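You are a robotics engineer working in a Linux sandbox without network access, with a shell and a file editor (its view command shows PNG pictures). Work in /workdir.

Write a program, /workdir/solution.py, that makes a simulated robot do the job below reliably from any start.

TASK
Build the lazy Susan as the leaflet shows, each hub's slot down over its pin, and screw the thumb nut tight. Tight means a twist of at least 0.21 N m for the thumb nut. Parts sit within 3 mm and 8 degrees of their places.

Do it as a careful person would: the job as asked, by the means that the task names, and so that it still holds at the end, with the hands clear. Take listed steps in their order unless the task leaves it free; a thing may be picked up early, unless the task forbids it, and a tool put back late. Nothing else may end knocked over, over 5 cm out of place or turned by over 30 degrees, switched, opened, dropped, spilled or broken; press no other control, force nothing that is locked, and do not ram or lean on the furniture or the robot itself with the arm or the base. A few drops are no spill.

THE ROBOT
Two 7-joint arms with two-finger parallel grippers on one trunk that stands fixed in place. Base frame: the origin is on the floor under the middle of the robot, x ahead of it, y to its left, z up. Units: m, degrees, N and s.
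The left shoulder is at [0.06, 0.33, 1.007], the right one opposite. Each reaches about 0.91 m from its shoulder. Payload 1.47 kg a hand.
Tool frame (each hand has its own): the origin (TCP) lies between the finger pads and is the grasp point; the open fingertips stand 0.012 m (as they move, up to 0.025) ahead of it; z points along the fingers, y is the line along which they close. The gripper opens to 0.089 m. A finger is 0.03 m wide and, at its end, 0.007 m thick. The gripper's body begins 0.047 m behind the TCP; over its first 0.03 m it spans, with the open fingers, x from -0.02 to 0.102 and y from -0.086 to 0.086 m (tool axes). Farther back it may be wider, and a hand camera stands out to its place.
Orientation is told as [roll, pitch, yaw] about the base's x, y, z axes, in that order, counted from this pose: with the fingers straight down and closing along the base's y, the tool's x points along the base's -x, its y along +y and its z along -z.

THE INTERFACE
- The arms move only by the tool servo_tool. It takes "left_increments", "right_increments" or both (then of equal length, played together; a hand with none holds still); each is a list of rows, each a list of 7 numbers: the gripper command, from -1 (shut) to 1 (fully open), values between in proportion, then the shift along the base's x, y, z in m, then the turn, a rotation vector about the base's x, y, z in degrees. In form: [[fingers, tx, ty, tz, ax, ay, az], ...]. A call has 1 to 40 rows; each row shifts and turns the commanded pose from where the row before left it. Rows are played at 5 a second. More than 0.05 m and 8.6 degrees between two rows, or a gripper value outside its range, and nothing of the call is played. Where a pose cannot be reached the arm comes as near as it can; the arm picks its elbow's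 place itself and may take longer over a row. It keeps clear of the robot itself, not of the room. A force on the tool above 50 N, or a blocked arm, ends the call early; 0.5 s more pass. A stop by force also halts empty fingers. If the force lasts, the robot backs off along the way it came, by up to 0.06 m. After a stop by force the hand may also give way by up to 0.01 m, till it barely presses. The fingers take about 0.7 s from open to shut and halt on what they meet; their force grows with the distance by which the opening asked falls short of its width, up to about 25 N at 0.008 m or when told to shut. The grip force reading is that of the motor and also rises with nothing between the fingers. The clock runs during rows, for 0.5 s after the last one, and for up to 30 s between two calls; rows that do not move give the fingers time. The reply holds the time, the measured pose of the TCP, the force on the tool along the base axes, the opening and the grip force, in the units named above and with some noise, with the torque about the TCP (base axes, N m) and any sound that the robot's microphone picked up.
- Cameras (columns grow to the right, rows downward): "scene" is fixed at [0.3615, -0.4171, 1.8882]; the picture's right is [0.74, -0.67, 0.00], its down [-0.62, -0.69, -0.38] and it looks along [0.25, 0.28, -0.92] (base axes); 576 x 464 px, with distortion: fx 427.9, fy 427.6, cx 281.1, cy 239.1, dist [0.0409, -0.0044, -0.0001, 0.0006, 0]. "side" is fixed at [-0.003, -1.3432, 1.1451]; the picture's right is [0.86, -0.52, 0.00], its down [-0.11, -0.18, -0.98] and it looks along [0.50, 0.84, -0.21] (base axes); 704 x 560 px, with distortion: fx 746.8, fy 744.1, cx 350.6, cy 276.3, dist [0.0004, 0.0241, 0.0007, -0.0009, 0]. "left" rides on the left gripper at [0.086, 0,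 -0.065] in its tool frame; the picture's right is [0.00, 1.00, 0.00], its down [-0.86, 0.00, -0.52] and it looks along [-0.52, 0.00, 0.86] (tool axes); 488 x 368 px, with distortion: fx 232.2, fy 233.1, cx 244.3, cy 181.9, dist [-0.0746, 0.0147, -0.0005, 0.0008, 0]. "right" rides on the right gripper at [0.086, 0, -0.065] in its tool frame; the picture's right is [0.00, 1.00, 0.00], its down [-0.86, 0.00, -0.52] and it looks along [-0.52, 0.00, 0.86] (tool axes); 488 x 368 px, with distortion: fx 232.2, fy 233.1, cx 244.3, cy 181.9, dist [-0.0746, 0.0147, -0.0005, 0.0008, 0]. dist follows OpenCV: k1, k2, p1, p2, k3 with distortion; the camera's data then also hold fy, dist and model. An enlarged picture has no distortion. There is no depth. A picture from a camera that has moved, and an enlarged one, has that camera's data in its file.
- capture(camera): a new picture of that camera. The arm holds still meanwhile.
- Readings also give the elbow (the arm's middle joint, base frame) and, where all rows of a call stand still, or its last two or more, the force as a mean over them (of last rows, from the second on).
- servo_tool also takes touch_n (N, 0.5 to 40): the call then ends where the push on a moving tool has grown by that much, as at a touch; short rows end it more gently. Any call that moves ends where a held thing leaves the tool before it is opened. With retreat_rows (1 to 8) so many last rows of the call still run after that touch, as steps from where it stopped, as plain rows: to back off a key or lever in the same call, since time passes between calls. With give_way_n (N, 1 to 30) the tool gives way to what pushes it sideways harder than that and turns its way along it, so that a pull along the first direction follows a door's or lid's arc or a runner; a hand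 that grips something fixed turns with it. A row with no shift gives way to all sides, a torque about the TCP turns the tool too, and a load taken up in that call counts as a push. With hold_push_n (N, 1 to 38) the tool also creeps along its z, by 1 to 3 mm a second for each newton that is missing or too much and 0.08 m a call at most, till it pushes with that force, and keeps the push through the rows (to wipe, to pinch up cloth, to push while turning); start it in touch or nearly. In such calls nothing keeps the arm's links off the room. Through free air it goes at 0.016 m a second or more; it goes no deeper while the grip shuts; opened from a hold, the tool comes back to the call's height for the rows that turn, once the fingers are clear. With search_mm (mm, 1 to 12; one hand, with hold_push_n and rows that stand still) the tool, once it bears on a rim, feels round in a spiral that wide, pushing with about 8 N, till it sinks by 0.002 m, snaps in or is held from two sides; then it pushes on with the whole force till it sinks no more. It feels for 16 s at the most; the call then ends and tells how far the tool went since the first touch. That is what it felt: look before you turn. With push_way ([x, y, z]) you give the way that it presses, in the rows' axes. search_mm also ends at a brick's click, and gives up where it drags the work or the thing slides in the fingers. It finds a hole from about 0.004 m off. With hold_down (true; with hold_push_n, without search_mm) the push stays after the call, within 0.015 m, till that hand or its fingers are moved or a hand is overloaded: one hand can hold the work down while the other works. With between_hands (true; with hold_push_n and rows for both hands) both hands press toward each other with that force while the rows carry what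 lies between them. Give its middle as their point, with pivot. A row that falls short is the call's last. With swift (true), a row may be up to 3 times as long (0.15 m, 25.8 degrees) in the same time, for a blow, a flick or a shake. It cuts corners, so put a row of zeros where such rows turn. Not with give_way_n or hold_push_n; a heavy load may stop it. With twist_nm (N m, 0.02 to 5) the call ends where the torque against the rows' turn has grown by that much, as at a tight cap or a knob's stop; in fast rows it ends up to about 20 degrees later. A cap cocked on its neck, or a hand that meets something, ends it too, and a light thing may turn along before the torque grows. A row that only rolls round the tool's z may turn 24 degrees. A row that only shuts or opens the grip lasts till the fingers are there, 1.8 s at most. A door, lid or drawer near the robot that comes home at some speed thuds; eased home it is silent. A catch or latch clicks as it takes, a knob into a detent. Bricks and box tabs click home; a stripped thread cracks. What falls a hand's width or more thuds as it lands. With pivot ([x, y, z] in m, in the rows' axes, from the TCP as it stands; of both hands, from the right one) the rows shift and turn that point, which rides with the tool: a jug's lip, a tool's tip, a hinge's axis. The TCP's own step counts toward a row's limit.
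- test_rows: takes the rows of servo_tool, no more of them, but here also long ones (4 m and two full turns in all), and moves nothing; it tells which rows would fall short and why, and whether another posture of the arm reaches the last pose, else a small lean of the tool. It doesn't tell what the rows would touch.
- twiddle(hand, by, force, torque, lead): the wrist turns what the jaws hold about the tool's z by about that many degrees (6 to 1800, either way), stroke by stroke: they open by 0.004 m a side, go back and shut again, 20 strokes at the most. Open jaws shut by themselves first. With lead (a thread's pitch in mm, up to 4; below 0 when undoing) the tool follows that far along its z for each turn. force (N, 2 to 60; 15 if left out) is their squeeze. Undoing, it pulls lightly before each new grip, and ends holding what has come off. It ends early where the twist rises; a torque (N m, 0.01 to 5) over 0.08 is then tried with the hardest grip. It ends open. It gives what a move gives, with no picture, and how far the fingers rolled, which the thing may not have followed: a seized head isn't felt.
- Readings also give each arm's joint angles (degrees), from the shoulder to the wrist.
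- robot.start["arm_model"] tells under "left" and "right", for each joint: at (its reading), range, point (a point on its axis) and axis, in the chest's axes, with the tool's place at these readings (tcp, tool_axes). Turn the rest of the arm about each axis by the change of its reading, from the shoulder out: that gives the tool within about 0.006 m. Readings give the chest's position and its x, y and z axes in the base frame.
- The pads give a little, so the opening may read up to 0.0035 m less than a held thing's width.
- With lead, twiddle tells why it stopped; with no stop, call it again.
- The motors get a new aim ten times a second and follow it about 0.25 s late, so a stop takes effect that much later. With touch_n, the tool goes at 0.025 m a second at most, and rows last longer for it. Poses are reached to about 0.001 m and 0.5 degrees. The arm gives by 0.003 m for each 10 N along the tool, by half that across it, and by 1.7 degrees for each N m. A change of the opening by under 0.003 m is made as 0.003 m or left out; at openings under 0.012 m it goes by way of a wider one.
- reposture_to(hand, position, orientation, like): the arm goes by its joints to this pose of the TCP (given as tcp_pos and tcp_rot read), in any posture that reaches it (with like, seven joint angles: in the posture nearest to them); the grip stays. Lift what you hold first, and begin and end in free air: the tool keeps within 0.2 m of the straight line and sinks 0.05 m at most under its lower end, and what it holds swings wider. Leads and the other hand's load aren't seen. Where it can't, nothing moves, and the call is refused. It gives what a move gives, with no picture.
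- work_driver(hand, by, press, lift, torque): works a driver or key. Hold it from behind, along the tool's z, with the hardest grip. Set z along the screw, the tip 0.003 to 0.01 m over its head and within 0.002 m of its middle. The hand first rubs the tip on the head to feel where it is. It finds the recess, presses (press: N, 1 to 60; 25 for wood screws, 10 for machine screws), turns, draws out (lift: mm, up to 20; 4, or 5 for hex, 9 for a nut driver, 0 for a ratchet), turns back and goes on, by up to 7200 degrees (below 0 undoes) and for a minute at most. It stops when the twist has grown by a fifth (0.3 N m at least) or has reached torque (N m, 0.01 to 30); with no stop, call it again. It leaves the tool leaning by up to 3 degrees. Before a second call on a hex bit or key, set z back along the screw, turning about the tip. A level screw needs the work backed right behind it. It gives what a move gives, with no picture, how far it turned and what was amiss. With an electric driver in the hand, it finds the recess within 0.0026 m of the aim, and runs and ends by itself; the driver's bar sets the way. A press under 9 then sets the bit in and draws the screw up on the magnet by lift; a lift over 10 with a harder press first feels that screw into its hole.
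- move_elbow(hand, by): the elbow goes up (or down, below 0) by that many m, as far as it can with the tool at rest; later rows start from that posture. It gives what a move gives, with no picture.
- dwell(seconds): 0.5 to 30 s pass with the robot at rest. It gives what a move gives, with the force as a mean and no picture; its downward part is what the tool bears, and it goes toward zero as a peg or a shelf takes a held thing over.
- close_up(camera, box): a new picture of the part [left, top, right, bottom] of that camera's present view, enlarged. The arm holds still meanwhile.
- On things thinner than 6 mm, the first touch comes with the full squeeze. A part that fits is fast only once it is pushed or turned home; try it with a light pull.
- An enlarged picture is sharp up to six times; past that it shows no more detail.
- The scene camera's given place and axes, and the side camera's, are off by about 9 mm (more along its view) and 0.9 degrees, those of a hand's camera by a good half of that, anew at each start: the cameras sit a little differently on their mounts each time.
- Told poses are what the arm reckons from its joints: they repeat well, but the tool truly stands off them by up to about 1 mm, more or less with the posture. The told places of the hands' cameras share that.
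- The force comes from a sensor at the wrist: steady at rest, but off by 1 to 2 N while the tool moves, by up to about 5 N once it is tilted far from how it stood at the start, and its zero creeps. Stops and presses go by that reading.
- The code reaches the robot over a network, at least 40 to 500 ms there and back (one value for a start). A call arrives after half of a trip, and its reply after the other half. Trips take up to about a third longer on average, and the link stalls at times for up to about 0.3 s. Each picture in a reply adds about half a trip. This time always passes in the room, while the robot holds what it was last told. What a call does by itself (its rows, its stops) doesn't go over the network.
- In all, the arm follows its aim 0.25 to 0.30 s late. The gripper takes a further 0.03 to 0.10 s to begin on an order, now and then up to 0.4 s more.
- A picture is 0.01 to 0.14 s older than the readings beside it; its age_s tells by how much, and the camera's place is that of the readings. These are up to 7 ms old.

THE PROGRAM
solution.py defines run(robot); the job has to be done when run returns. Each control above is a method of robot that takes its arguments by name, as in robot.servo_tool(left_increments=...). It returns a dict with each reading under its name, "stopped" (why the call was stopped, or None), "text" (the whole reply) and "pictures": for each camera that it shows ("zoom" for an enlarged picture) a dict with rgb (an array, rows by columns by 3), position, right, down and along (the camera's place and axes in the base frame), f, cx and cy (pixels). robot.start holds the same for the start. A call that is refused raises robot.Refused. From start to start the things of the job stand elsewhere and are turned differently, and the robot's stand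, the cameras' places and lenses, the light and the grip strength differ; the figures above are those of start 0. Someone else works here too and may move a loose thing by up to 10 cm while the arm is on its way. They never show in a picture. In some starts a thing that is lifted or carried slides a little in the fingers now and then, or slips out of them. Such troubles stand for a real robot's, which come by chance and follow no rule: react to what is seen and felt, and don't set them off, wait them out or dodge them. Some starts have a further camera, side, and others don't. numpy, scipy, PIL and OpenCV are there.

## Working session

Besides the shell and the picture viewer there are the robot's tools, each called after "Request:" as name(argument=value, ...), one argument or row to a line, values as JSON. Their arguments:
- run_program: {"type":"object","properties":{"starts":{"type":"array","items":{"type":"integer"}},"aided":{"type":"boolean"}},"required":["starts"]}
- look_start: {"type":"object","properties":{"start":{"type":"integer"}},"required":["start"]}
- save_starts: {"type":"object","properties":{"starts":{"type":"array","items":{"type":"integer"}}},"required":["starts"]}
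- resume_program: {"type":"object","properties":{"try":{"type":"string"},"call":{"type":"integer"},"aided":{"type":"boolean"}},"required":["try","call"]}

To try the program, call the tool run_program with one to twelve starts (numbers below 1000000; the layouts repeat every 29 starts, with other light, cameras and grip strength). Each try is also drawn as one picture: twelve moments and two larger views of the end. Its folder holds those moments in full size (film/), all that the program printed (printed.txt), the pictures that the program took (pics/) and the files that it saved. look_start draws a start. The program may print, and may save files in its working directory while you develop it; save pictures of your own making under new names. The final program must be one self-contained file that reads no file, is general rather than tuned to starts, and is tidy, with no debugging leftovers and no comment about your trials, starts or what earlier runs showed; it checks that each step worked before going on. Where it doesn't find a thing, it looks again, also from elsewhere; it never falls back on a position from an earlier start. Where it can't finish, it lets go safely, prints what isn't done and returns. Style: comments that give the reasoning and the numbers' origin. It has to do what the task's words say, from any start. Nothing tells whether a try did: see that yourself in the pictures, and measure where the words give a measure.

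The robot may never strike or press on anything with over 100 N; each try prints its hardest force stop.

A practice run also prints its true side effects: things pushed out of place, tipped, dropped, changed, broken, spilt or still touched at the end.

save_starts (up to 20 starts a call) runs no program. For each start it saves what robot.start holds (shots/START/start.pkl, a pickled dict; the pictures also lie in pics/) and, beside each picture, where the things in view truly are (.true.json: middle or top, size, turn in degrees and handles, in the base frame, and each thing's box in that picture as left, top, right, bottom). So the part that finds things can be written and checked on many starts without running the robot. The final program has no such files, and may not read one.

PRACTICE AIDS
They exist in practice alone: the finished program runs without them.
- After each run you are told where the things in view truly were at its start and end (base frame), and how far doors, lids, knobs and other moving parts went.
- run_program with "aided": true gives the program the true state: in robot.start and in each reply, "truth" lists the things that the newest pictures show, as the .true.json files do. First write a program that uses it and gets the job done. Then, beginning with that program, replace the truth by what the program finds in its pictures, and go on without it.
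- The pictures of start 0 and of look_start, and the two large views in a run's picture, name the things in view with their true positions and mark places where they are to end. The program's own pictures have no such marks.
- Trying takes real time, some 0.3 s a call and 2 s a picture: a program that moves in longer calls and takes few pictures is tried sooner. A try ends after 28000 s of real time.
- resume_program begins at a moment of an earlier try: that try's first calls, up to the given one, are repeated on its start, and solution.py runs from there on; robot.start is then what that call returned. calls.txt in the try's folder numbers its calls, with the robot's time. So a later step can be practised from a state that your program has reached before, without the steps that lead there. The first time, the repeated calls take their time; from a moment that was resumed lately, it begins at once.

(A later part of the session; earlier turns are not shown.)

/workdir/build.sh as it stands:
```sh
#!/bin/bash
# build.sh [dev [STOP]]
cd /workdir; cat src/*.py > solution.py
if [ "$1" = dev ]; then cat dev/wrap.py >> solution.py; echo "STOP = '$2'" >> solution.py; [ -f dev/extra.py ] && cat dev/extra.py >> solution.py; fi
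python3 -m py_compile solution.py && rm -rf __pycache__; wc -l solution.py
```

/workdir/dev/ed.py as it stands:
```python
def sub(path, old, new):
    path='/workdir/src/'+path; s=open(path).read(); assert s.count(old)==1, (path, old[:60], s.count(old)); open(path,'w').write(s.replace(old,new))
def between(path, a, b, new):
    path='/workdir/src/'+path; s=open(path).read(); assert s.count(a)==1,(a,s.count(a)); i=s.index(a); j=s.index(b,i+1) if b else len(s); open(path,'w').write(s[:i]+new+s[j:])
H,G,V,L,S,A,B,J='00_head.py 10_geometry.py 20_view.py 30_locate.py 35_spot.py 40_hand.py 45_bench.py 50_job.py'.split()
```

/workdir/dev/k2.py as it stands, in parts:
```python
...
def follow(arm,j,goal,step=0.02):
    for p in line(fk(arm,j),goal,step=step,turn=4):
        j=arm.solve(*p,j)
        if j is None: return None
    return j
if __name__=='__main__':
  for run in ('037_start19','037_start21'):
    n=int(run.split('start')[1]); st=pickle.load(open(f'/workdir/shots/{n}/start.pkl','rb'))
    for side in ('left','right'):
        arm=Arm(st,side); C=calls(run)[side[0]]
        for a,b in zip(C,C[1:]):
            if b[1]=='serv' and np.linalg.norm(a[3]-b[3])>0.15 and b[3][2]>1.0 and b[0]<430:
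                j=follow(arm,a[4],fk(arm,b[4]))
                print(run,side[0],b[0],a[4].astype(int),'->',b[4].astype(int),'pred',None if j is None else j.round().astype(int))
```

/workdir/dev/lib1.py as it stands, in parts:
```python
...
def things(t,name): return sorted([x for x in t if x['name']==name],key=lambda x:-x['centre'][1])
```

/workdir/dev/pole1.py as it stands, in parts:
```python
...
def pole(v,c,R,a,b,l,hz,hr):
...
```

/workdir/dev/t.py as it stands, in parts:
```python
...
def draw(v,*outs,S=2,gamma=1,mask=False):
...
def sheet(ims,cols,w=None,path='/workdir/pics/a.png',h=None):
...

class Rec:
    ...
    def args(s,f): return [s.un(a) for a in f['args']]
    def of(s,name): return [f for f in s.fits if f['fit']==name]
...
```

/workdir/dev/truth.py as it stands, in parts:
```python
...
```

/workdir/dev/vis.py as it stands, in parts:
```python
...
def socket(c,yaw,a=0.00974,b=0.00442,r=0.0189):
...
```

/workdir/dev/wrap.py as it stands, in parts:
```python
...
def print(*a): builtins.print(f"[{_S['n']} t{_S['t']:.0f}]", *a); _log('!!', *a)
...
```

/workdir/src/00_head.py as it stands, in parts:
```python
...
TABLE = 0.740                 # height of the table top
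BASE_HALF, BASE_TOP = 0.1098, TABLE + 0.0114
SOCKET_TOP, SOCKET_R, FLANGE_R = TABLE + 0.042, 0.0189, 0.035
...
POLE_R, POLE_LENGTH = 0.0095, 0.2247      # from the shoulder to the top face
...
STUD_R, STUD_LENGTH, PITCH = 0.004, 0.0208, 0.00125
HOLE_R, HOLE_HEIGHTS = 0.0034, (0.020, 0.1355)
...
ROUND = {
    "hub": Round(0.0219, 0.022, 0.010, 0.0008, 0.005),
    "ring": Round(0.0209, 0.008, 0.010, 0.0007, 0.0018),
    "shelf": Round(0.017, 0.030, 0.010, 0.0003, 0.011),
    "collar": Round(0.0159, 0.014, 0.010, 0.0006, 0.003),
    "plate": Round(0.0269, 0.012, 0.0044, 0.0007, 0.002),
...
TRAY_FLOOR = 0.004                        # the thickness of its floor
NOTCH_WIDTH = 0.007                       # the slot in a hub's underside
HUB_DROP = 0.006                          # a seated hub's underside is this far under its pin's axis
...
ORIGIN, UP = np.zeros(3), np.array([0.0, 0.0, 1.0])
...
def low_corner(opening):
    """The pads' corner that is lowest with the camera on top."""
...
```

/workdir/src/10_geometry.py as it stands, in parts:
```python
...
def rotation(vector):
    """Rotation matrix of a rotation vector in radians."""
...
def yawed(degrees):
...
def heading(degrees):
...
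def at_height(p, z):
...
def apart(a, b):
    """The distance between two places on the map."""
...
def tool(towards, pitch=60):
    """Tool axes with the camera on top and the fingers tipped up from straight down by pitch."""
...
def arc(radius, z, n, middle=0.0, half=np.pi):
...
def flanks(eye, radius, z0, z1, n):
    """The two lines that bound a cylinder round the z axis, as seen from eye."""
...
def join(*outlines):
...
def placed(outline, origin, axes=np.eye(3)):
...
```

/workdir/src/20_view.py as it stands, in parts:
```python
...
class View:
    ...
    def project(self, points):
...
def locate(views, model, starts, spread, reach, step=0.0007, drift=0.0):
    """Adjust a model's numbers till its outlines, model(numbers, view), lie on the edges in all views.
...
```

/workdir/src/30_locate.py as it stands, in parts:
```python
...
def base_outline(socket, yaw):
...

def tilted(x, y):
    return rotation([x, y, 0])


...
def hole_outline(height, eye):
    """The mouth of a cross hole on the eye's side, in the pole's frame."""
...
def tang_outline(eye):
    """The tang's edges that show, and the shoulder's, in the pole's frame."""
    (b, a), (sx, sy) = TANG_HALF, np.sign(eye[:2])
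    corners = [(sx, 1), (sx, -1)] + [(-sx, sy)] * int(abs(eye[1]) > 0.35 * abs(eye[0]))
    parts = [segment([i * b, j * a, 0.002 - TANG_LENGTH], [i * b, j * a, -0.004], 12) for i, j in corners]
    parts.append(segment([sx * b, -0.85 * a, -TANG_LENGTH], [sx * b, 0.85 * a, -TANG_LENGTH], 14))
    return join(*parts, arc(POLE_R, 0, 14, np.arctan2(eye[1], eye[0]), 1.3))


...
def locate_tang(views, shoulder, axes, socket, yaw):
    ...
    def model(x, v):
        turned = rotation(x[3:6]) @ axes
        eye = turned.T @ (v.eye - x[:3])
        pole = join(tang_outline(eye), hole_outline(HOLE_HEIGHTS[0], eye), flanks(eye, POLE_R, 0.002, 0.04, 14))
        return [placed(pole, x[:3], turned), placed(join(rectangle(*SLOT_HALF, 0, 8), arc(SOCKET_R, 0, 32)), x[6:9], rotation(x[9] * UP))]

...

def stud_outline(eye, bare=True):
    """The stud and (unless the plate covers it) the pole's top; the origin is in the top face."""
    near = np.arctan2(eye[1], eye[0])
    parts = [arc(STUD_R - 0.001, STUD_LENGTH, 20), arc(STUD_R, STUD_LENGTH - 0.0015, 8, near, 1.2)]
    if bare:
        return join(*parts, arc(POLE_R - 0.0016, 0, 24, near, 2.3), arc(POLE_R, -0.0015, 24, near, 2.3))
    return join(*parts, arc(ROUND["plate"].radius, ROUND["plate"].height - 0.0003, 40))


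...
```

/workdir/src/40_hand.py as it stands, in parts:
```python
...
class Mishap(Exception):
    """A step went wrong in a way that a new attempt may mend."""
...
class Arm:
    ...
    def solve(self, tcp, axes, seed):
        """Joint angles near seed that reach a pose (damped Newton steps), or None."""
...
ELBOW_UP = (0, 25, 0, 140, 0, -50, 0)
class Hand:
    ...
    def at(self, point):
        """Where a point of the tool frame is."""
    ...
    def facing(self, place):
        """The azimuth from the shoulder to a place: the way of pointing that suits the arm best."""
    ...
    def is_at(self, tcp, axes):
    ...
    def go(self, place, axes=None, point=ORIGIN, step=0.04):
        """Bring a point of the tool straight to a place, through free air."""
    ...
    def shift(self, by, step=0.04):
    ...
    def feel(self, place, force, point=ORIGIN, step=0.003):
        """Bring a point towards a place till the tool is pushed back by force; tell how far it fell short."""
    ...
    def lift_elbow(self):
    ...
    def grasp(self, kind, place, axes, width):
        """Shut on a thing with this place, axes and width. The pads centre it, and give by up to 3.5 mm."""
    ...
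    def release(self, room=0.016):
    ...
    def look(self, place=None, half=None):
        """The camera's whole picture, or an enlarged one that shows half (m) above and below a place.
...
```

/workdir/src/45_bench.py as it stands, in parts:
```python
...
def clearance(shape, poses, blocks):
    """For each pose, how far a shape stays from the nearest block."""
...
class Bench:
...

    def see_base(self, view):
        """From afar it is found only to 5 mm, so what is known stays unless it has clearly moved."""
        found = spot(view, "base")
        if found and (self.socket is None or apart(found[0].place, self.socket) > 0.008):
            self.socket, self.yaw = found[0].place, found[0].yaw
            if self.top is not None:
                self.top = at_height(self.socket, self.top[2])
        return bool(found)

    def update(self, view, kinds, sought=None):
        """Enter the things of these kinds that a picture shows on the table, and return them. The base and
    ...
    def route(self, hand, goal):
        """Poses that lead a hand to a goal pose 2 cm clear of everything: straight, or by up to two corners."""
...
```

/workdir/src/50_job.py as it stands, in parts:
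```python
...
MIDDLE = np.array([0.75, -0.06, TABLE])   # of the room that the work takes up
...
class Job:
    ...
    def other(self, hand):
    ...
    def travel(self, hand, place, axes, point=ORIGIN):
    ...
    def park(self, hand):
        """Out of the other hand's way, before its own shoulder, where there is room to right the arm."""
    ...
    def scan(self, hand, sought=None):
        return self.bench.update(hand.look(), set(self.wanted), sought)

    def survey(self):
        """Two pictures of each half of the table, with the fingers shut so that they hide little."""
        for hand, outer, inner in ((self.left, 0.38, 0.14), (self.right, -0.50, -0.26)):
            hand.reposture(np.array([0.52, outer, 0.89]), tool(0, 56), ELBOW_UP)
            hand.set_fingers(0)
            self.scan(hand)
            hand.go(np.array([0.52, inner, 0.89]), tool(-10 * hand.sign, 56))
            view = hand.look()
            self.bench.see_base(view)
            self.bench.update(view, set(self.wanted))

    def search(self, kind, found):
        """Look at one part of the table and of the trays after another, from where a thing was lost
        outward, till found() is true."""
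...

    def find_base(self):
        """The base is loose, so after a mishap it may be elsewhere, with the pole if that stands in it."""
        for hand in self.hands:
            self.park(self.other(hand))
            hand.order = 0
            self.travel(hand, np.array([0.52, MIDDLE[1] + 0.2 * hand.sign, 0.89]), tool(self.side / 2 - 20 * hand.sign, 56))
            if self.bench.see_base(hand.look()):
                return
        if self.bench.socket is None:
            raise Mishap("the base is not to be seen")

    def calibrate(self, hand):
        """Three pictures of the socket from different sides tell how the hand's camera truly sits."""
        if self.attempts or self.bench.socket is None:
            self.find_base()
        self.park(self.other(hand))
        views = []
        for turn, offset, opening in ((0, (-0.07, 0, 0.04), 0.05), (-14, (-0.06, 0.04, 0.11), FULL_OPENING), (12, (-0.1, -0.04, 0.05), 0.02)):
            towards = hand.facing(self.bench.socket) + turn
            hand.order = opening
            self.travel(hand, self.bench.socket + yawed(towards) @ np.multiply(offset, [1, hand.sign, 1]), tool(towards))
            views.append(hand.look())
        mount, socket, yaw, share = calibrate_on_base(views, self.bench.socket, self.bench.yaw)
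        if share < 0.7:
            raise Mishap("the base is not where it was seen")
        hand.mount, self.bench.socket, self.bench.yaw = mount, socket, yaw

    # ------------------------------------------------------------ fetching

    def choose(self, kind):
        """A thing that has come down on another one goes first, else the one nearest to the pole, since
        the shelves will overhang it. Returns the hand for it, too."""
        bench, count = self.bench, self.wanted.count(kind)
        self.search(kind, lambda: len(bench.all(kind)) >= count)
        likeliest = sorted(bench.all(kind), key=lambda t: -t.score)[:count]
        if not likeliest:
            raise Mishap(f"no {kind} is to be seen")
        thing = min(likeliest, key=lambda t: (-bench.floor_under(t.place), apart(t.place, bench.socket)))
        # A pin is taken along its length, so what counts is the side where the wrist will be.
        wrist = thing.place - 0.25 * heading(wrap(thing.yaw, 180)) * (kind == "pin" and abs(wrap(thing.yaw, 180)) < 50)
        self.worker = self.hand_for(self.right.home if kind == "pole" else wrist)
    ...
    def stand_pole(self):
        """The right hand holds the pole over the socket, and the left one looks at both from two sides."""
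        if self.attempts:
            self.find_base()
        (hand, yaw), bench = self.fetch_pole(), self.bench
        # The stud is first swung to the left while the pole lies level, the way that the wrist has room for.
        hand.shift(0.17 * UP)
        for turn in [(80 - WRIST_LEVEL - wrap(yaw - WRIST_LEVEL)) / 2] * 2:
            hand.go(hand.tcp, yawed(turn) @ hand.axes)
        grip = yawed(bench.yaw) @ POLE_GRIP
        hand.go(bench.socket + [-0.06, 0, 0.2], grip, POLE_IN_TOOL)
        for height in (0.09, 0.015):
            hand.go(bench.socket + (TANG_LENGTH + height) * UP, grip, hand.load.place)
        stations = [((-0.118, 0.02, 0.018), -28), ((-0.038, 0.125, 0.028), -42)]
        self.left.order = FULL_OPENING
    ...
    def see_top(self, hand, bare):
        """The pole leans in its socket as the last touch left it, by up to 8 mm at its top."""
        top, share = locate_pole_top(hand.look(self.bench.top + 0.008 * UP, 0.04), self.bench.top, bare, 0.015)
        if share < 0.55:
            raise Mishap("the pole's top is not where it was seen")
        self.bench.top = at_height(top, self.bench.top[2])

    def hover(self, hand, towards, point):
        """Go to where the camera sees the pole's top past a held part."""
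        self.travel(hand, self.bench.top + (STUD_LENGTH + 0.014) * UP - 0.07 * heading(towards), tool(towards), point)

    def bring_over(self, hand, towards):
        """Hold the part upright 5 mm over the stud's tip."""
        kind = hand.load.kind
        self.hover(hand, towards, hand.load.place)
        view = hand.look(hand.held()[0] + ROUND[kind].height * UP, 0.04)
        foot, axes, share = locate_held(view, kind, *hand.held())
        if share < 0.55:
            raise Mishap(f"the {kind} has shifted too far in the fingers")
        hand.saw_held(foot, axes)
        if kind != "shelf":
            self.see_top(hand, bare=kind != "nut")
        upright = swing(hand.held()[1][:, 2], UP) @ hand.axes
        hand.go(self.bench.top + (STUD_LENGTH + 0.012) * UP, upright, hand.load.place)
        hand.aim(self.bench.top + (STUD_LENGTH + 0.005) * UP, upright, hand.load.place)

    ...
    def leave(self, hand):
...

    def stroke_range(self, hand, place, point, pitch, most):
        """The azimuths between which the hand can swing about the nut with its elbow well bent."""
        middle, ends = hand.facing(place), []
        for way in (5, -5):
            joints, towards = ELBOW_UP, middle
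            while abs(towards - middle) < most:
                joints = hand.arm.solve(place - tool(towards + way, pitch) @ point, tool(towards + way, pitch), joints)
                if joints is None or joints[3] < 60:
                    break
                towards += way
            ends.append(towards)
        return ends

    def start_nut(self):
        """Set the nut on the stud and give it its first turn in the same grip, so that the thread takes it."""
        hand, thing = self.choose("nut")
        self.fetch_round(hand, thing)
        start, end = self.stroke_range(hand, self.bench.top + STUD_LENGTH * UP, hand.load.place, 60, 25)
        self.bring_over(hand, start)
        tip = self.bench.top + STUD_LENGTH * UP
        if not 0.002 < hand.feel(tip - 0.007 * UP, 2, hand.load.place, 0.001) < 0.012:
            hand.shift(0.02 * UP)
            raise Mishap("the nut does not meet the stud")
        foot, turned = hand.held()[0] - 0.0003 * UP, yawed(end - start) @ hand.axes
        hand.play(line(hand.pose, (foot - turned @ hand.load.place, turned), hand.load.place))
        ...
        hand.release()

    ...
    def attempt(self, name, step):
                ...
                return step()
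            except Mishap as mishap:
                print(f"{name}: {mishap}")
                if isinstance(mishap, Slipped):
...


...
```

```bash
cd /workdir/dev && python3 - <<'E'
from ed import *
sub(L,'''    corners = [(sx, 1), (sx, -1)] + [(-sx, sy)] * int(abs(eye[1]) > 0.35 * abs(eye[0]))
''','''    corners = [(sx, 1), (sx, -1), (-sx if abs(eye[1]) > 0.35 * abs(eye[0]) else sx, sy)]
''')
sub(L,'''        pole = join(tang_outline(eye), hole_outline(HOLE_HEIGHTS[0], eye), flanks(eye, POLE_R, 0.002, 0.04, 14))
''','''        pole = join(tang_outline(axes.T @ (v.eye - shoulder)), hole_outline(HOLE_HEIGHTS[0], eye), flanks(eye, POLE_R, 0.002, 0.04, 14))
''')
between(L,'def stud_outline(',None,'''def dots_outline(yaw):
    """The pivot plate's four dots, in its own frame."""
    return join(*[placed(arc(DOT_R, ROUND["plate"].height, 8), DOT_CIRCLE * heading(yaw + a)) for a in (0, 90, 180, 270)])


def stud_outline(eye):
    """The stud's tip; the origin is in the pole's top face."""
    return join(arc(STUD_R - 0.001, STUD_LENGTH, 20), arc(STUD_R, STUD_LENGTH - 0.0015, 8, np.arctan2(eye[1], eye[0]), 1.2))


def locate_pole_top(view, top, bare):
    """Once the plate covers the top face, its dots stand in for that: its white rim hardly shows against the tray."""
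    def model(x, v):
        eye = v.eye - x[:3]
        near = np.arctan2(eye[1], eye[0])
        below = [arc(POLE_R - 0.0016, 0, 24, near, 2.3), arc(POLE_R, -0.0015, 24, near, 2.3)] if bare else [dots_outline(np.degrees(x[3]))]
        return [placed(join(stud_outline(eye), *below), x[:3])]

    starts = [[*top, np.radians(yaw)] for yaw in ([0] if bare else range(0, 90, 3))]
    x, (share,) = locate([view], model, starts, [0.01, 0.01, 0.0004, 0.05], 0.015, 0.0005)
    return x[:3], share

''')
sub(H,'NOTCH_WIDTH = 0.007 ','DOT_R, DOT_CIRCLE = 0.002, 0.020          # the four dots on the pivot plate\'s top\nNOTCH_WIDTH = 0.007 ')
sub(J,'self.bench.top, bare, 0.015)','self.bench.top, bare)')
E
cat > q12.py <<'E'
from t import *
import os
ims=[]
for run in sorted(os.listdir('/workdir/runs')):
    if not run.startswith(('033','034','036','037')): continue
    R=Rec(run)
    for f in R.of('locate_pole_top'):
        a=R.args(f); v,top,bare=a[:3]
        if bare: continue
        t0=time.time(); x,s=locate_pole_top(v,top,False)
        T=[t for t in R.pics[v.n]['truth'] or [] if t['name']=='pivot plate']
        if run.endswith(('t2','t21')) and len(ims)%3: continue
        print(run,v.n,((x-f['out'][0])*1e3).round(1),f"{f['out'][1]:.2f} {s:.2f}",((x-T[0]['centre'])[:2]*1e3).round(1) if T else '',f'{time.time()-t0:.1f}')
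        ims.append(0)
E
python3 q12.py
```

```text
033_start0 320 [ 0.1  0.2 -0.2] 0.84 0.98 [-1.1  1.6] 0.8
033_start13 349 [-0.  -0.1  0.1] 0.85 0.93 [ 0.3 -0.2] 0.8
033_start14 320 [ 0.  -0.   0.1] 0.78 0.83 [-0.6 -0.1] 0.7
033_start3 328 [-0.  -0.1  0.2] 0.88 0.72 [-1.  -0.2] 0.8
033_start9 326 [ 0.   0.1 -0.2] 0.91 0.97 [-1.   0.1] 0.7
034_start17 401 [-0.2  0.1  0. ] 0.70 0.65 [-1.1  0.4] 0.6
034_start18 564 [ 0.  -0.1  0.2] 0.82 0.82 [-0.6 -0.5] 0.7
034_start5 452 [0.  0.2 0.2] 0.74 0.75 [-0.   0.4] 0.6
034_start5 478 [0.  0.1 0.1] 0.81 0.77 [0.1 0.4] 0.7
034_start5 502 [0.1 0.2 0.1] 0.70 0.80 [-0.   0.6] 0.6
034_start5 526 [0.  0.2 0.1] 0.78 0.77 [-0.   0.4] 0.7
034_start5 550 [-0.   0.2  0.1] 0.76 0.77 [-0.   0.6] 0.6
034_start5 574 [0.  0.2 0.1] 0.79 0.78 [0.1 0.2] 0.6
034_start5 600 [0.1 0.2 0.1] 0.75 0.76 [-0.   0.5] 0.6
034_start5 624 [0.1 0.2 0.1] 0.74 0.81 [-0.2  0.6] 0.7
034_start5 648 [0.  0.2 0.2] 0.75 0.77 [-0.1  0.4] 0.6
034_start5 672 [0.  0.2 0.2] 0.82 0.77 [-0.1  0.5] 0.7
036_start11 418 [-0.   0.1  0.3] 0.72 0.81 [-0.1  0.3] 0.6
037_start1 378 [ 0.2 -0.1  0.3] 0.69 0.71 [ 0.8 -1.1] 0.7
037_start19 425 [-0.1  0.1  0.2] 0.88 0.73 [ 0.5 -0.7] 0.7
037_start20 378 [-0.2  0.2  0.2] 0.85 0.85 [ 0.8 -0.4] 0.5
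037_start21 392 [0.1 0.  0.2] 0.91 0.78 [-0.2  1.2] 0.4
037_start22 422 [5.8 2.3 0. ] 0.41 0.70 [-0.5 -0.9] 0.5
037_start22 440 [5.9 2.3 0. ] 0.37 0.60 [-0.5 -0.9] 0.4
037_start22 458 [0.1 0.1 0.3] 0.60 0.68 [-0.6 -0.6] 0.4
037_start24 372 [-0.1  0.3  0. ] 0.70 0.62 [ 0.2 -0.3] 0.4
037_start4 372 [ 0.2 -0.2 -0.2] 0.64 0.62 [0.  0.4] 0.9
037_start8 393 [-0.1  0.5 -0.2] 0.72 0.62 [0.4 0.3] 1.0
```

```bash
cd /workdir/dev && cat > q13.py <<'E'
from t import *
import os
out=[];ims=[]
for run in ('033_start0','033_start3','034_start17','037_start1','037_start22','037_start24','037_start4','037_start8','036_start11'):
    R=Rec(run)
    f=[f for f in R.of('locate_pole_top') if not f['args'][2]][-1]
    v,top=R.args(f)[:2]; x0,s=locate_pole_top(v,top,False)
    def model(x,v):
        d=join(*[placed(arc(x[4],0.012+x[6],16),x[5]*heading(np.degrees(x[3])+a)) for a in (0,90,180,270)])
        return [placed(d,x[:3]),placed(stud_outline(v.eye-x[:3]),x[:3]),placed(arc(0.0269,0.0117,40),x[:3])]
    x,sh=locate([v],model,[[*x0,np.radians(y),0.002,0.02,0] for y in range(0,90,3)],[0.002,0.002,0.002,0.05,0.001,0.001,0.001],0.001,0.0005)
    print(run,(x[4:]*1e3).round(2),((x[:3]-x0)*1e3).round(1),sh.round(2))
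    im=draw(v,*model(x,v),S=2); c=v.project(x[:3]+0.012*UP).astype(int)*2; ims.append(im[max(c[1]-240,0):c[1]+240,c[0]-280:c[0]+280])
sheet(ims[3:9],3,w=480,h=410)
E
python3 q13.py
```

```text
033_start0 [ 1.87 19.94 -0.02] [-0.1 -0.2  0.2] [1.   0.93 0.78]
033_start3 [ 1.85 20.07  0.71] [ 0.2  0.7 -1. ] [1.   0.96 0.72]
034_start17 [ 1.82 19.9   0.05] [-0.4 -0.3  0.6] [1.   0.46 0.75]
037_start1 [ 1.83 20.04  0.57] [-0.   0.3 -0.8] [1.  0.5 0.9]
037_start22 [ 1.88 20.05  0.55] [ 0.4  0.5 -2.1] [1.   0.43 0.95]
037_start24 [ 1.79 20.08  0.63] [ 0.3  0.7 -1.7] [1.   0.44 0.88]
037_start4 [ 1.78 20.06  0.57] [ 0.1 -0.2 -0.7] [1.   0.3  0.88]
037_start8 [ 1.81 20.06  0.65] [ 0.4  0.8 -2. ] [1.   0.35 0.9 ]
036_start11 [ 1.86 20.03  0.51] [ 0.2  0.4 -1.2] [1.   0.48 0.9 ]
```

View /workdir/pics/a.png

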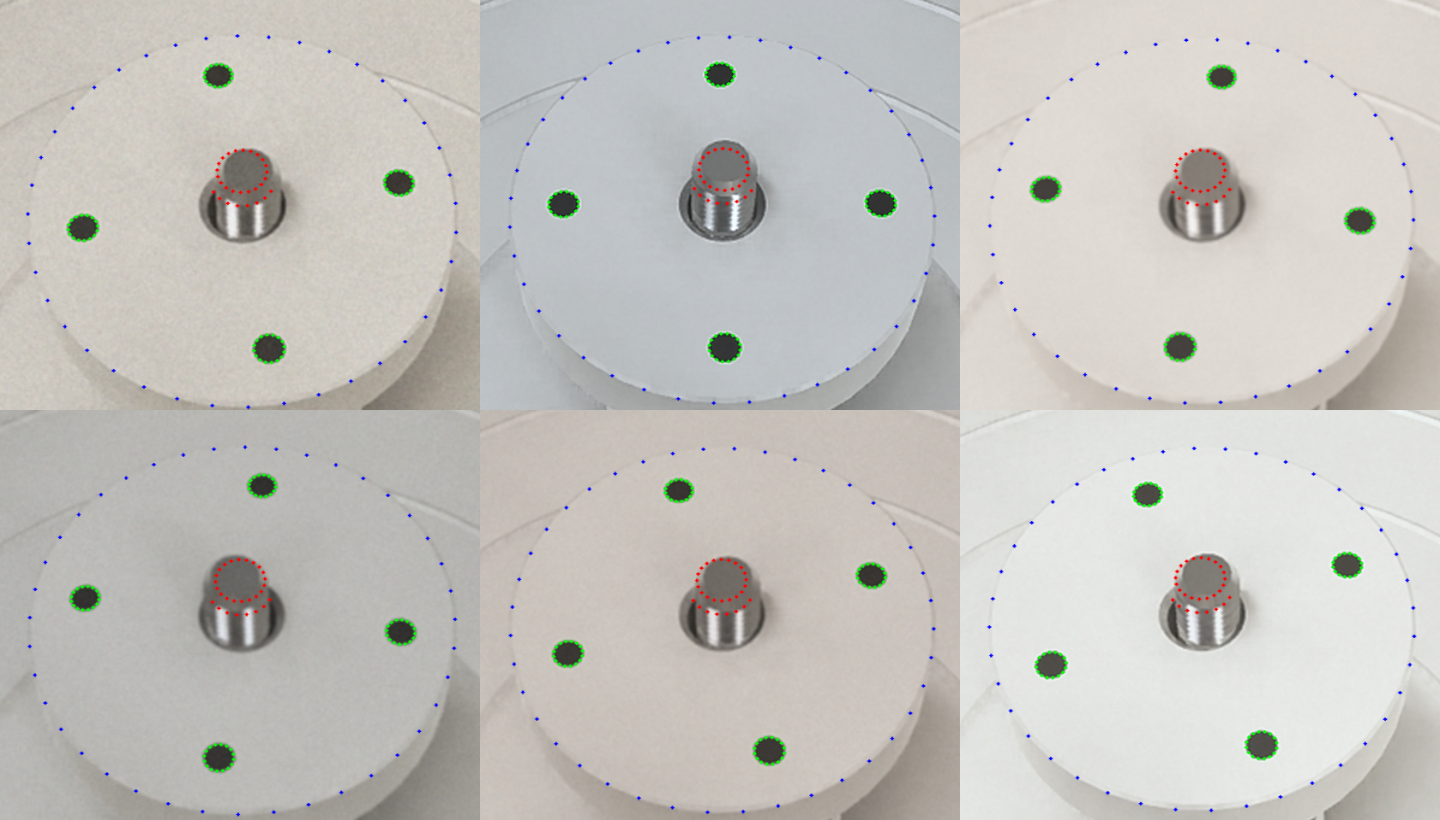

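```bash
cd /workdir/dev && python3 - <<'E'
from ed import *
sub(H,'DOT_R, DOT_CIRCLE = 0.002, 0.020          #','DOT_R, DOT_CIRCLE = 0.0018, 0.020         #')
sub(L,'arc(DOT_R, ROUND["plate"].height, 8)','arc(DOT_R, ROUND["plate"].height + 0.0004, 16)')

# posture prediction
sub(A,'''        return None


def line(''','''        return None

    def follow(self, joints, poses):
        """The joint angles after rows through poses: the arm, too, takes the least steps of its joints."""
        for pose in poses:
            if joints is not None:
                joints = self.solve(*pose, joints)
        return joints


def line(''')

# map
sub(B,'''    def see_base(self, view):''','''    def prune(self, wanted):
        """A sighting is false or stale once there are as many newer and better ones as such parts are loose."""
        self.things = [t for i, t in enumerate(self.things)
                       if sum(s.kind == t.kind and s.score >= t.score for s in self.things[:i]) < wanted.count(t.kind)]

    def see_base(self, view):''')
sub(J,'''        return self.bench.update(hand.look(), set(self.wanted), sought)
''','''        seen = self.bench.update(hand.look(), set(self.wanted), sought)
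        self.bench.prune(self.wanted)
        return seen
''')
sub(J,'''            self.bench.update(view, set(self.wanted))

''','''            self.bench.update(view, set(self.wanted))
        self.bench.prune(self.wanted)

''')

between(J,'    def hover(self','    def bring_over(','''    def hover(self, hand, towards, point):
        """Go to where the camera sees the pole's top past a held part. The wrist is nearly straight up there,
        and a hand that arrives from the side may twist it round, which costs 10 cm of reach. So the hand
        arrives pointing away from its shoulder, by way of its home if need be, and only then turns."""
        def pose(towards):
            return self.bench.top + (STUD_LENGTH + 0.014) * UP - 0.07 * heading(towards) - tool(towards) @ point, tool(towards)

        straight = pose(hand.facing(self.bench.top))
        way = self.bench.route(hand, straight)
        joints = hand.arm.follow(hand.joints, [p for a, b in zip([hand.pose] + way, way) for p in line(a, b)])
        if joints is None or abs(joints[6]) > 55:
            self.travel(hand, hand.home, tool(0))
            hand.lift_elbow()
        self.travel(hand, *straight)
        if not hand.is_at(*pose(towards)):
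            hand.go(*pose(towards))

''')
between(J,'    def stroke_range(','    def start_nut(','''    def stroke_range(self, hand, place, point, pitch, most):
        """The azimuths between which the hand can swing about the nut with its elbow well bent."""
        middle, ends = hand.facing(place), []
        for way in (1, -1):
            joints, end = ELBOW_UP, middle
            for towards in middle + way * np.arange(0, most + 1, 5):
                joints = hand.arm.solve(place - tool(towards, pitch) @ point, tool(towards, pitch), joints)
                if joints is None or joints[3] < 50:
                    break
                end = towards
            ends.append(end)
        return ends

''')

between(J,'    def find_base(self):','    def calibrate(','''    def find_base(self):
        """The base is loose, so after a mishap it may be elsewhere, with the pole if that stands in it."""
        for hand in self.hands:
            self.park(self.other(hand))
            hand.order = 0
            self.travel(hand, np.array([0.52, MIDDLE[1] + 0.2 * hand.sign, 0.89]), tool(self.side / 2 - 20 * hand.sign, 56))
            if self.bench.see_base(hand.look()):
                return
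        if self.bench.socket is None:
            raise Mishap("the base is not to be seen")

    def overreach(self, socket):
        """How far a place of the base lies outside the zone in which both arms can do their work at the pole."""
        return max(apart(socket, self.left.arm.shoulder) - 0.866, apart(socket, self.right.arm.shoulder) - 0.79, abs(socket[1] + 0.1) - 0.06)

    def draw_base_near(self):
        """Slide a base that has been pushed out of that zone back by its socket, no farther than needed."""
        bench, start = self.bench, self.bench.socket
        board = np.mgrid[-1:1:12j, -1:1:12j, 0:1].reshape(3, -1).T * BASE_HALF + (BASE_TOP - SOCKET_TOP - 0.005) * UP
        blocks = [*bench.rests, *map(block_of, bench.things)]

        def cost(goal):
            room = clearance(board, [(place, yawed(bench.yaw)) for place in np.linspace(start, goal, 5)[1:]], blocks).min()
            return apart(start, goal) - 10 * min(room, 0.008)

        goal = min((p for p in start + np.mgrid[-0.15:0.16:0.01, -0.15:0.16:0.01, 0:1].reshape(3, -1).T if self.overreach(p) < -0.01), key=cost)
        hand = self.left if start[1] > 0 else self.right
        self.park(self.other(hand))
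        # The pads take the socket's upper 15 mm, with their middles at its widest.
        point = low_corner(2 * SOCKET_R) + tool(0).T @ [-0.008, 0, 0.015]
        hand.order = 2 * SOCKET_R + 0.03
        self.travel(hand, start + 0.02 * UP - 0.05 * heading(hand.facing(start)), tool(hand.facing(start)), point)
        socket, bench.yaw, share = locate_base(hand.look(), start, bench.yaw)
        if share < 0.6 or hand.feel(socket, 4, point, 0.005) > 0.003:
            hand.shift(0.03 * UP)
            raise Mishap("the base is not where it was seen")
        hand.grasp("base", socket, np.eye(3), 2 * SOCKET_R)
        short = hand.feel(goal, 15, point, 0.005)
        hand.release(0.03)
        bench.socket = at_height(hand.at(point), SOCKET_TOP)
        self.leave(hand)
        bench.socket, bench.yaw, _ = locate_base(hand.look(), bench.socket, bench.yaw)
        self.park(hand)
        if short > 0.01:
            raise Mishap("the base does not slide")

''')
sub(J,'''        if self.attempts:
            self.find_base()
        (hand, yaw), bench''','''        if self.attempts:
            self.find_base()
        if self.overreach(self.bench.socket) > 0:
            self.draw_base_near()
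        (hand, yaw), bench''')
sub(L,'''def tilted(x, y):
    return rotation([x, y, 0])
''','''def locate_base(view, socket, yaw):
    starts = [[*socket[:2], np.radians(yaw + more)] for more in range(-12, 13, 2)]
    x, (share,) = locate([view], lambda x, v: [base_outline(at_height(x, SOCKET_TOP), np.degrees(x[2]))], starts, [0.01, 0.01, 0.05], 0.015, 0.0015)
    return at_height(x, SOCKET_TOP), np.degrees(x[2]), share
''')
sub(J,'''            except Mishap as mishap:
''','''            except (Mishap, ValueError) as mishap:  # the latter from a fit that breaks down
''')
E
grep -n "tilted(" ../src/*.py; grep -n "FLANGE_R" ../src/*.py; python3 q12.py | awk '{print $(NF-5),$(NF-4),$(NF-3)}' | tr '\n' ';'
```

```text
../src/00_head.py:19:SOCKET_TOP, SOCKET_R, FLANGE_R = TABLE + 0.042, 0.0189, 0.035
-0.3] 0.84 0.98;0.99 [ 0.3;0.78 0.96 [-0.6;0.1] 0.88 0.92;-0.3] 0.91 0.98;-0.2] 0.70 0.85;-0.2] 0.82 0.97;0.1] 0.74 0.89;0.1] 0.81 0.86;0.1] 0.70 0.89;0.1] 0.78 0.90;0.1] 0.76 0.87;0.79 0.89 [-0.1;0.1] 0.75 0.88;] 0.74 0.87;0.1] 0.75 0.89;0.1] 0.82 0.90;] 0.72 0.86;0.69 0.82 [;0.88 0.89 [;0.85 0.86 [;0.5] 0.91 0.93;-0.4] 0.41 0.84;-0.5] 0.37 0.80;-0.3] 0.60 0.82;0.84 [ 0.1;-0.3] 0.64 0.82;-0.8] 0.72 0.83;
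```

```bash
cd /workdir/dev && python3 - <<'E'
from ed import *
sub(H,'SOCKET_TOP, SOCKET_R, FLANGE_R = TABLE + 0.042, 0.0189, 0.035','SOCKET_TOP, SOCKET_R = TABLE + 0.042, 0.0189')
E
cat > extra.py <<'E'
Job.overreach = lambda self, s: max(apart(s, self.left.arm.shoulder) - 0.81, apart(s, self.right.arm.shoulder) - 0.73, abs(s[1] + 0.1) - 0.06)
E
cd ..; ./build.sh dev "lower pin"
```

```text
2078 solution.py
```

Request:
run_program(
  starts=[21,2],
  aided=true,
)

```text
start 21: the program ran to its end; ended at 153 s after 64 calls; force stops 0; side effects: none; picture: runs/038_start21/film.png
truly, at the start (base frame, m): carousel base middle [0.802, -0.106, 0.761], turned -88.0 degrees; carousel pole middle [0.588, -0.111, 0.759], turned 0.0 degrees; shelf pin middle [0.638, 0.067, 0.757], turned -112.0 degrees; shelf hub middle [0.57, 0.081, 0.751], turned -83.0 degrees; bearing ring middle [0.579, 0.21, 0.744], turned -99.0 degrees; carousel shelf middle [0.767, 0.254, 0.755], turned -83.0 degrees; shelf collar middle [0.57, 0.289, 0.747], turned -110.0 degrees; shelf pin middle [0.758, -0.281, 0.757], turned -73.0 degrees; shelf hub middle [0.577, -0.334, 0.751], turned -96.0 degrees; bearing ring middle [0.663, -0.276, 0.744], turned -97.0 degrees; carousel shelf middle [0.763, -0.468, 0.755], turned -87.0 degrees; shelf collar middle [0.582, -0.494, 0.747], turned -102.0 degrees; pivot plate middle [0.563, 0.385, 0.746], turned -81.0 degrees; thumb nut middle [0.568, -0.577, 0.747], turned -91.0 degrees; pole rest middle [0.589, -0.111, 0.749], turned -90.0 degrees; pin rest middle [0.638, 0.067, 0.748], turned -112.0 degrees
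truly, at the end (base frame, m): carousel base middle [0.734, -0.096, 0.761], turned -90.0 degrees; carousel pole middle [0.734, -0.096, 0.892], turned 90.0 degrees; shelf pin middle [0.638, 0.067, 0.757], turned -112.0 degrees; shelf hub middle [0.57, 0.081, 0.751], turned -83.0 degrees; bearing ring middle [0.579, 0.21, 0.744], turned -99.0 degrees; carousel shelf middle [0.767, 0.254, 0.755], turned -83.0 degrees; shelf collar middle [0.57, 0.289, 0.747], turned -110.0 degrees; shelf pin middle [0.758, -0.281, 0.757], turned -73.0 degrees; shelf hub middle [0.577, -0.334, 0.751], turned -96.0 degrees; bearing ring middle [0.663, -0.276, 0.744], turned -97.0 degrees; carousel shelf middle [0.763, -0.468, 0.755], turned -87.0 degrees; shelf collar middle [0.582, -0.494, 0.747], turned -102.0 degrees; pivot plate middle [0.563, 0.385, 0.746], turned -81.0 degrees; thumb nut middle [0.568, -0.577, 0.747], turned -91.0 degrees; pin rest middle [0.758, -0.281, 0.748], turned -73.0 degrees; pin rest middle [0.638, 0.067, 0.748], turned -112.0 degrees
[62 t147] Stopped: dev stop. Not done: fit the lower pin, fit the lower hub, fit the lower ring, fit the lower shelf, fit the lower collar, fit the upper pin, fit the upper hub, fit the upper ring, fit the upper shelf, fit the upper collar, fit the pivot plate, screw the thumb nut tight.
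calls 64 time 152 cpu 19

start 2: the program ran to its end; ended at 135 s after 64 calls; force stops 0; side effects: none; picture: runs/038_start2/film.png
truly, at the start (base frame, m): carousel base middle [0.8, -0.095, 0.761], turned -82.0 degrees; carousel pole middle [0.592, -0.101, 0.759], turned -1.0 degrees; shelf pin middle [0.738, 0.08, 0.757], turned -90.0 degrees; shelf hub middle [0.57, 0.121, 0.751], turned -65.0 degrees; bearing ring middle [0.554, 0.214, 0.744], turned -98.0 degrees; carousel shelf middle [0.776, 0.254, 0.755], turned -98.0 degrees; shelf collar middle [0.554, 0.287, 0.747], turned -107.0 degrees; shelf pin middle [0.725, -0.256, 0.757], turned -81.0 degrees; shelf hub middle [0.568, -0.315, 0.751], turned -85.0 degrees; bearing ring middle [0.569, -0.382, 0.744], turned -90.0 degrees; carousel shelf middle [0.809, -0.459, 0.755], turned -81.0 degrees; shelf collar middle [0.625, -0.406, 0.747], turned -93.0 degrees; pivot plate middle [0.568, 0.375, 0.746], turned -105.0 degrees; thumb nut middle [0.577, -0.53, 0.747], turned -100.0 degrees; pole rest middle [0.593, -0.101, 0.749], turned -91.0 degrees; pin rest middle [0.725, -0.256, 0.748], turned -81.0 degrees
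truly, at the end (base frame, m): carousel base middle [0.731, -0.095, 0.761], turned -79.0 degrees; carousel pole middle [0.731, -0.095, 0.892], turned 102.0 degrees; shelf pin middle [0.738, 0.08, 0.757], turned -90.0 degrees; shelf hub middle [0.57, 0.121, 0.751], turned -65.0 degrees; bearing ring middle [0.554, 0.214, 0.744], turned -98.0 degrees; carousel shelf middle [0.776, 0.254, 0.755], turned -98.0 degrees; shelf collar middle [0.554, 0.287, 0.747], turned -107.0 degrees; shelf pin middle [0.725, -0.256, 0.757], turned -81.0 degrees; shelf hub middle [0.568, -0.315, 0.751], turned -85.0 degrees; bearing ring middle [0.569, -0.382, 0.744], turned -90.0 degrees; carousel shelf middle [0.809, -0.459, 0.755], turned -81.0 degrees; shelf collar middle [0.625, -0.406, 0.747], turned -93.0 degrees; pivot plate middle [0.568, 0.375, 0.746], turned -105.0 degrees; thumb nut middle [0.577, -0.53, 0.747], turned -100.0 degrees; pin rest middle [0.725, -0.256, 0.748], turned -81.0 degrees; pin rest middle [0.738, 0.081, 0.748], turned -90.0 degrees
[62 t130] Stopped: dev stop. Not done: fit the lower pin, fit the lower hub, fit the lower ring, fit the lower shelf, fit the lower collar, fit the upper pin, fit the upper hub, fit the upper ring, fit the upper shelf, fit the upper collar, fit the pivot plate, screw the thumb nut tight.
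calls 64 time 135 cpu 19
```

```bash
cd /workdir && ls dev && cat build.sh && cat dev/extra.py; wc -l src/*.py
```

```text
M.pkl
M7.pkl
c.sh
c1.py
c2.py
c7.py
cal1.py
cal2.py
cam.py
ed.py
extra.drop
extra.py
k1.py
k2.py
k3.py
k4.py
kin.py
lg.sh
lib0.py
lib1.py
lib2.py
model.py
p1.py
p2.py
p3.py
pin1.py
pole1.py
q1.py
q10.py
q11.py
q12.py
q13.py
q2.py
q3.py
q4.py
q4b.py
q5.py
q6.py
q7.py
q8.py
q9.py
r1.py
s1.py
s2.py
shelf1.py
showlog.py
t.py
truth.py
v1.py
vis.py
wrap.py
#!/bin/bash
# build.sh [dev [STOP]]
cd /workdir; cat src/*.py > solution.py
if [ "$1" = dev ]; then cat dev/wrap.py >> solution.py; echo "STOP = '$2'" >> solution.py; [ -f dev/extra.py ] && cat dev/extra.py >> solution.py; fi
python3 -m py_compile solution.py && rm -rf __pycache__; wc -l solution.py
Job.overreach = lambda self, s: max(apart(s, self.left.arm.shoulder) - 0.81, apart(s, self.right.arm.shoulder) - 0.73, abs(s[1] + 0.1) - 0.06)
    74 src/00_head.py
    98 src/10_geometry.py
   175 src/20_view.py
   290 src/30_locate.py
   140 src/35_spot.py
   218 src/40_hand.py
   201 src/45_bench.py
   777 src/50_job.py
  1973 total
```

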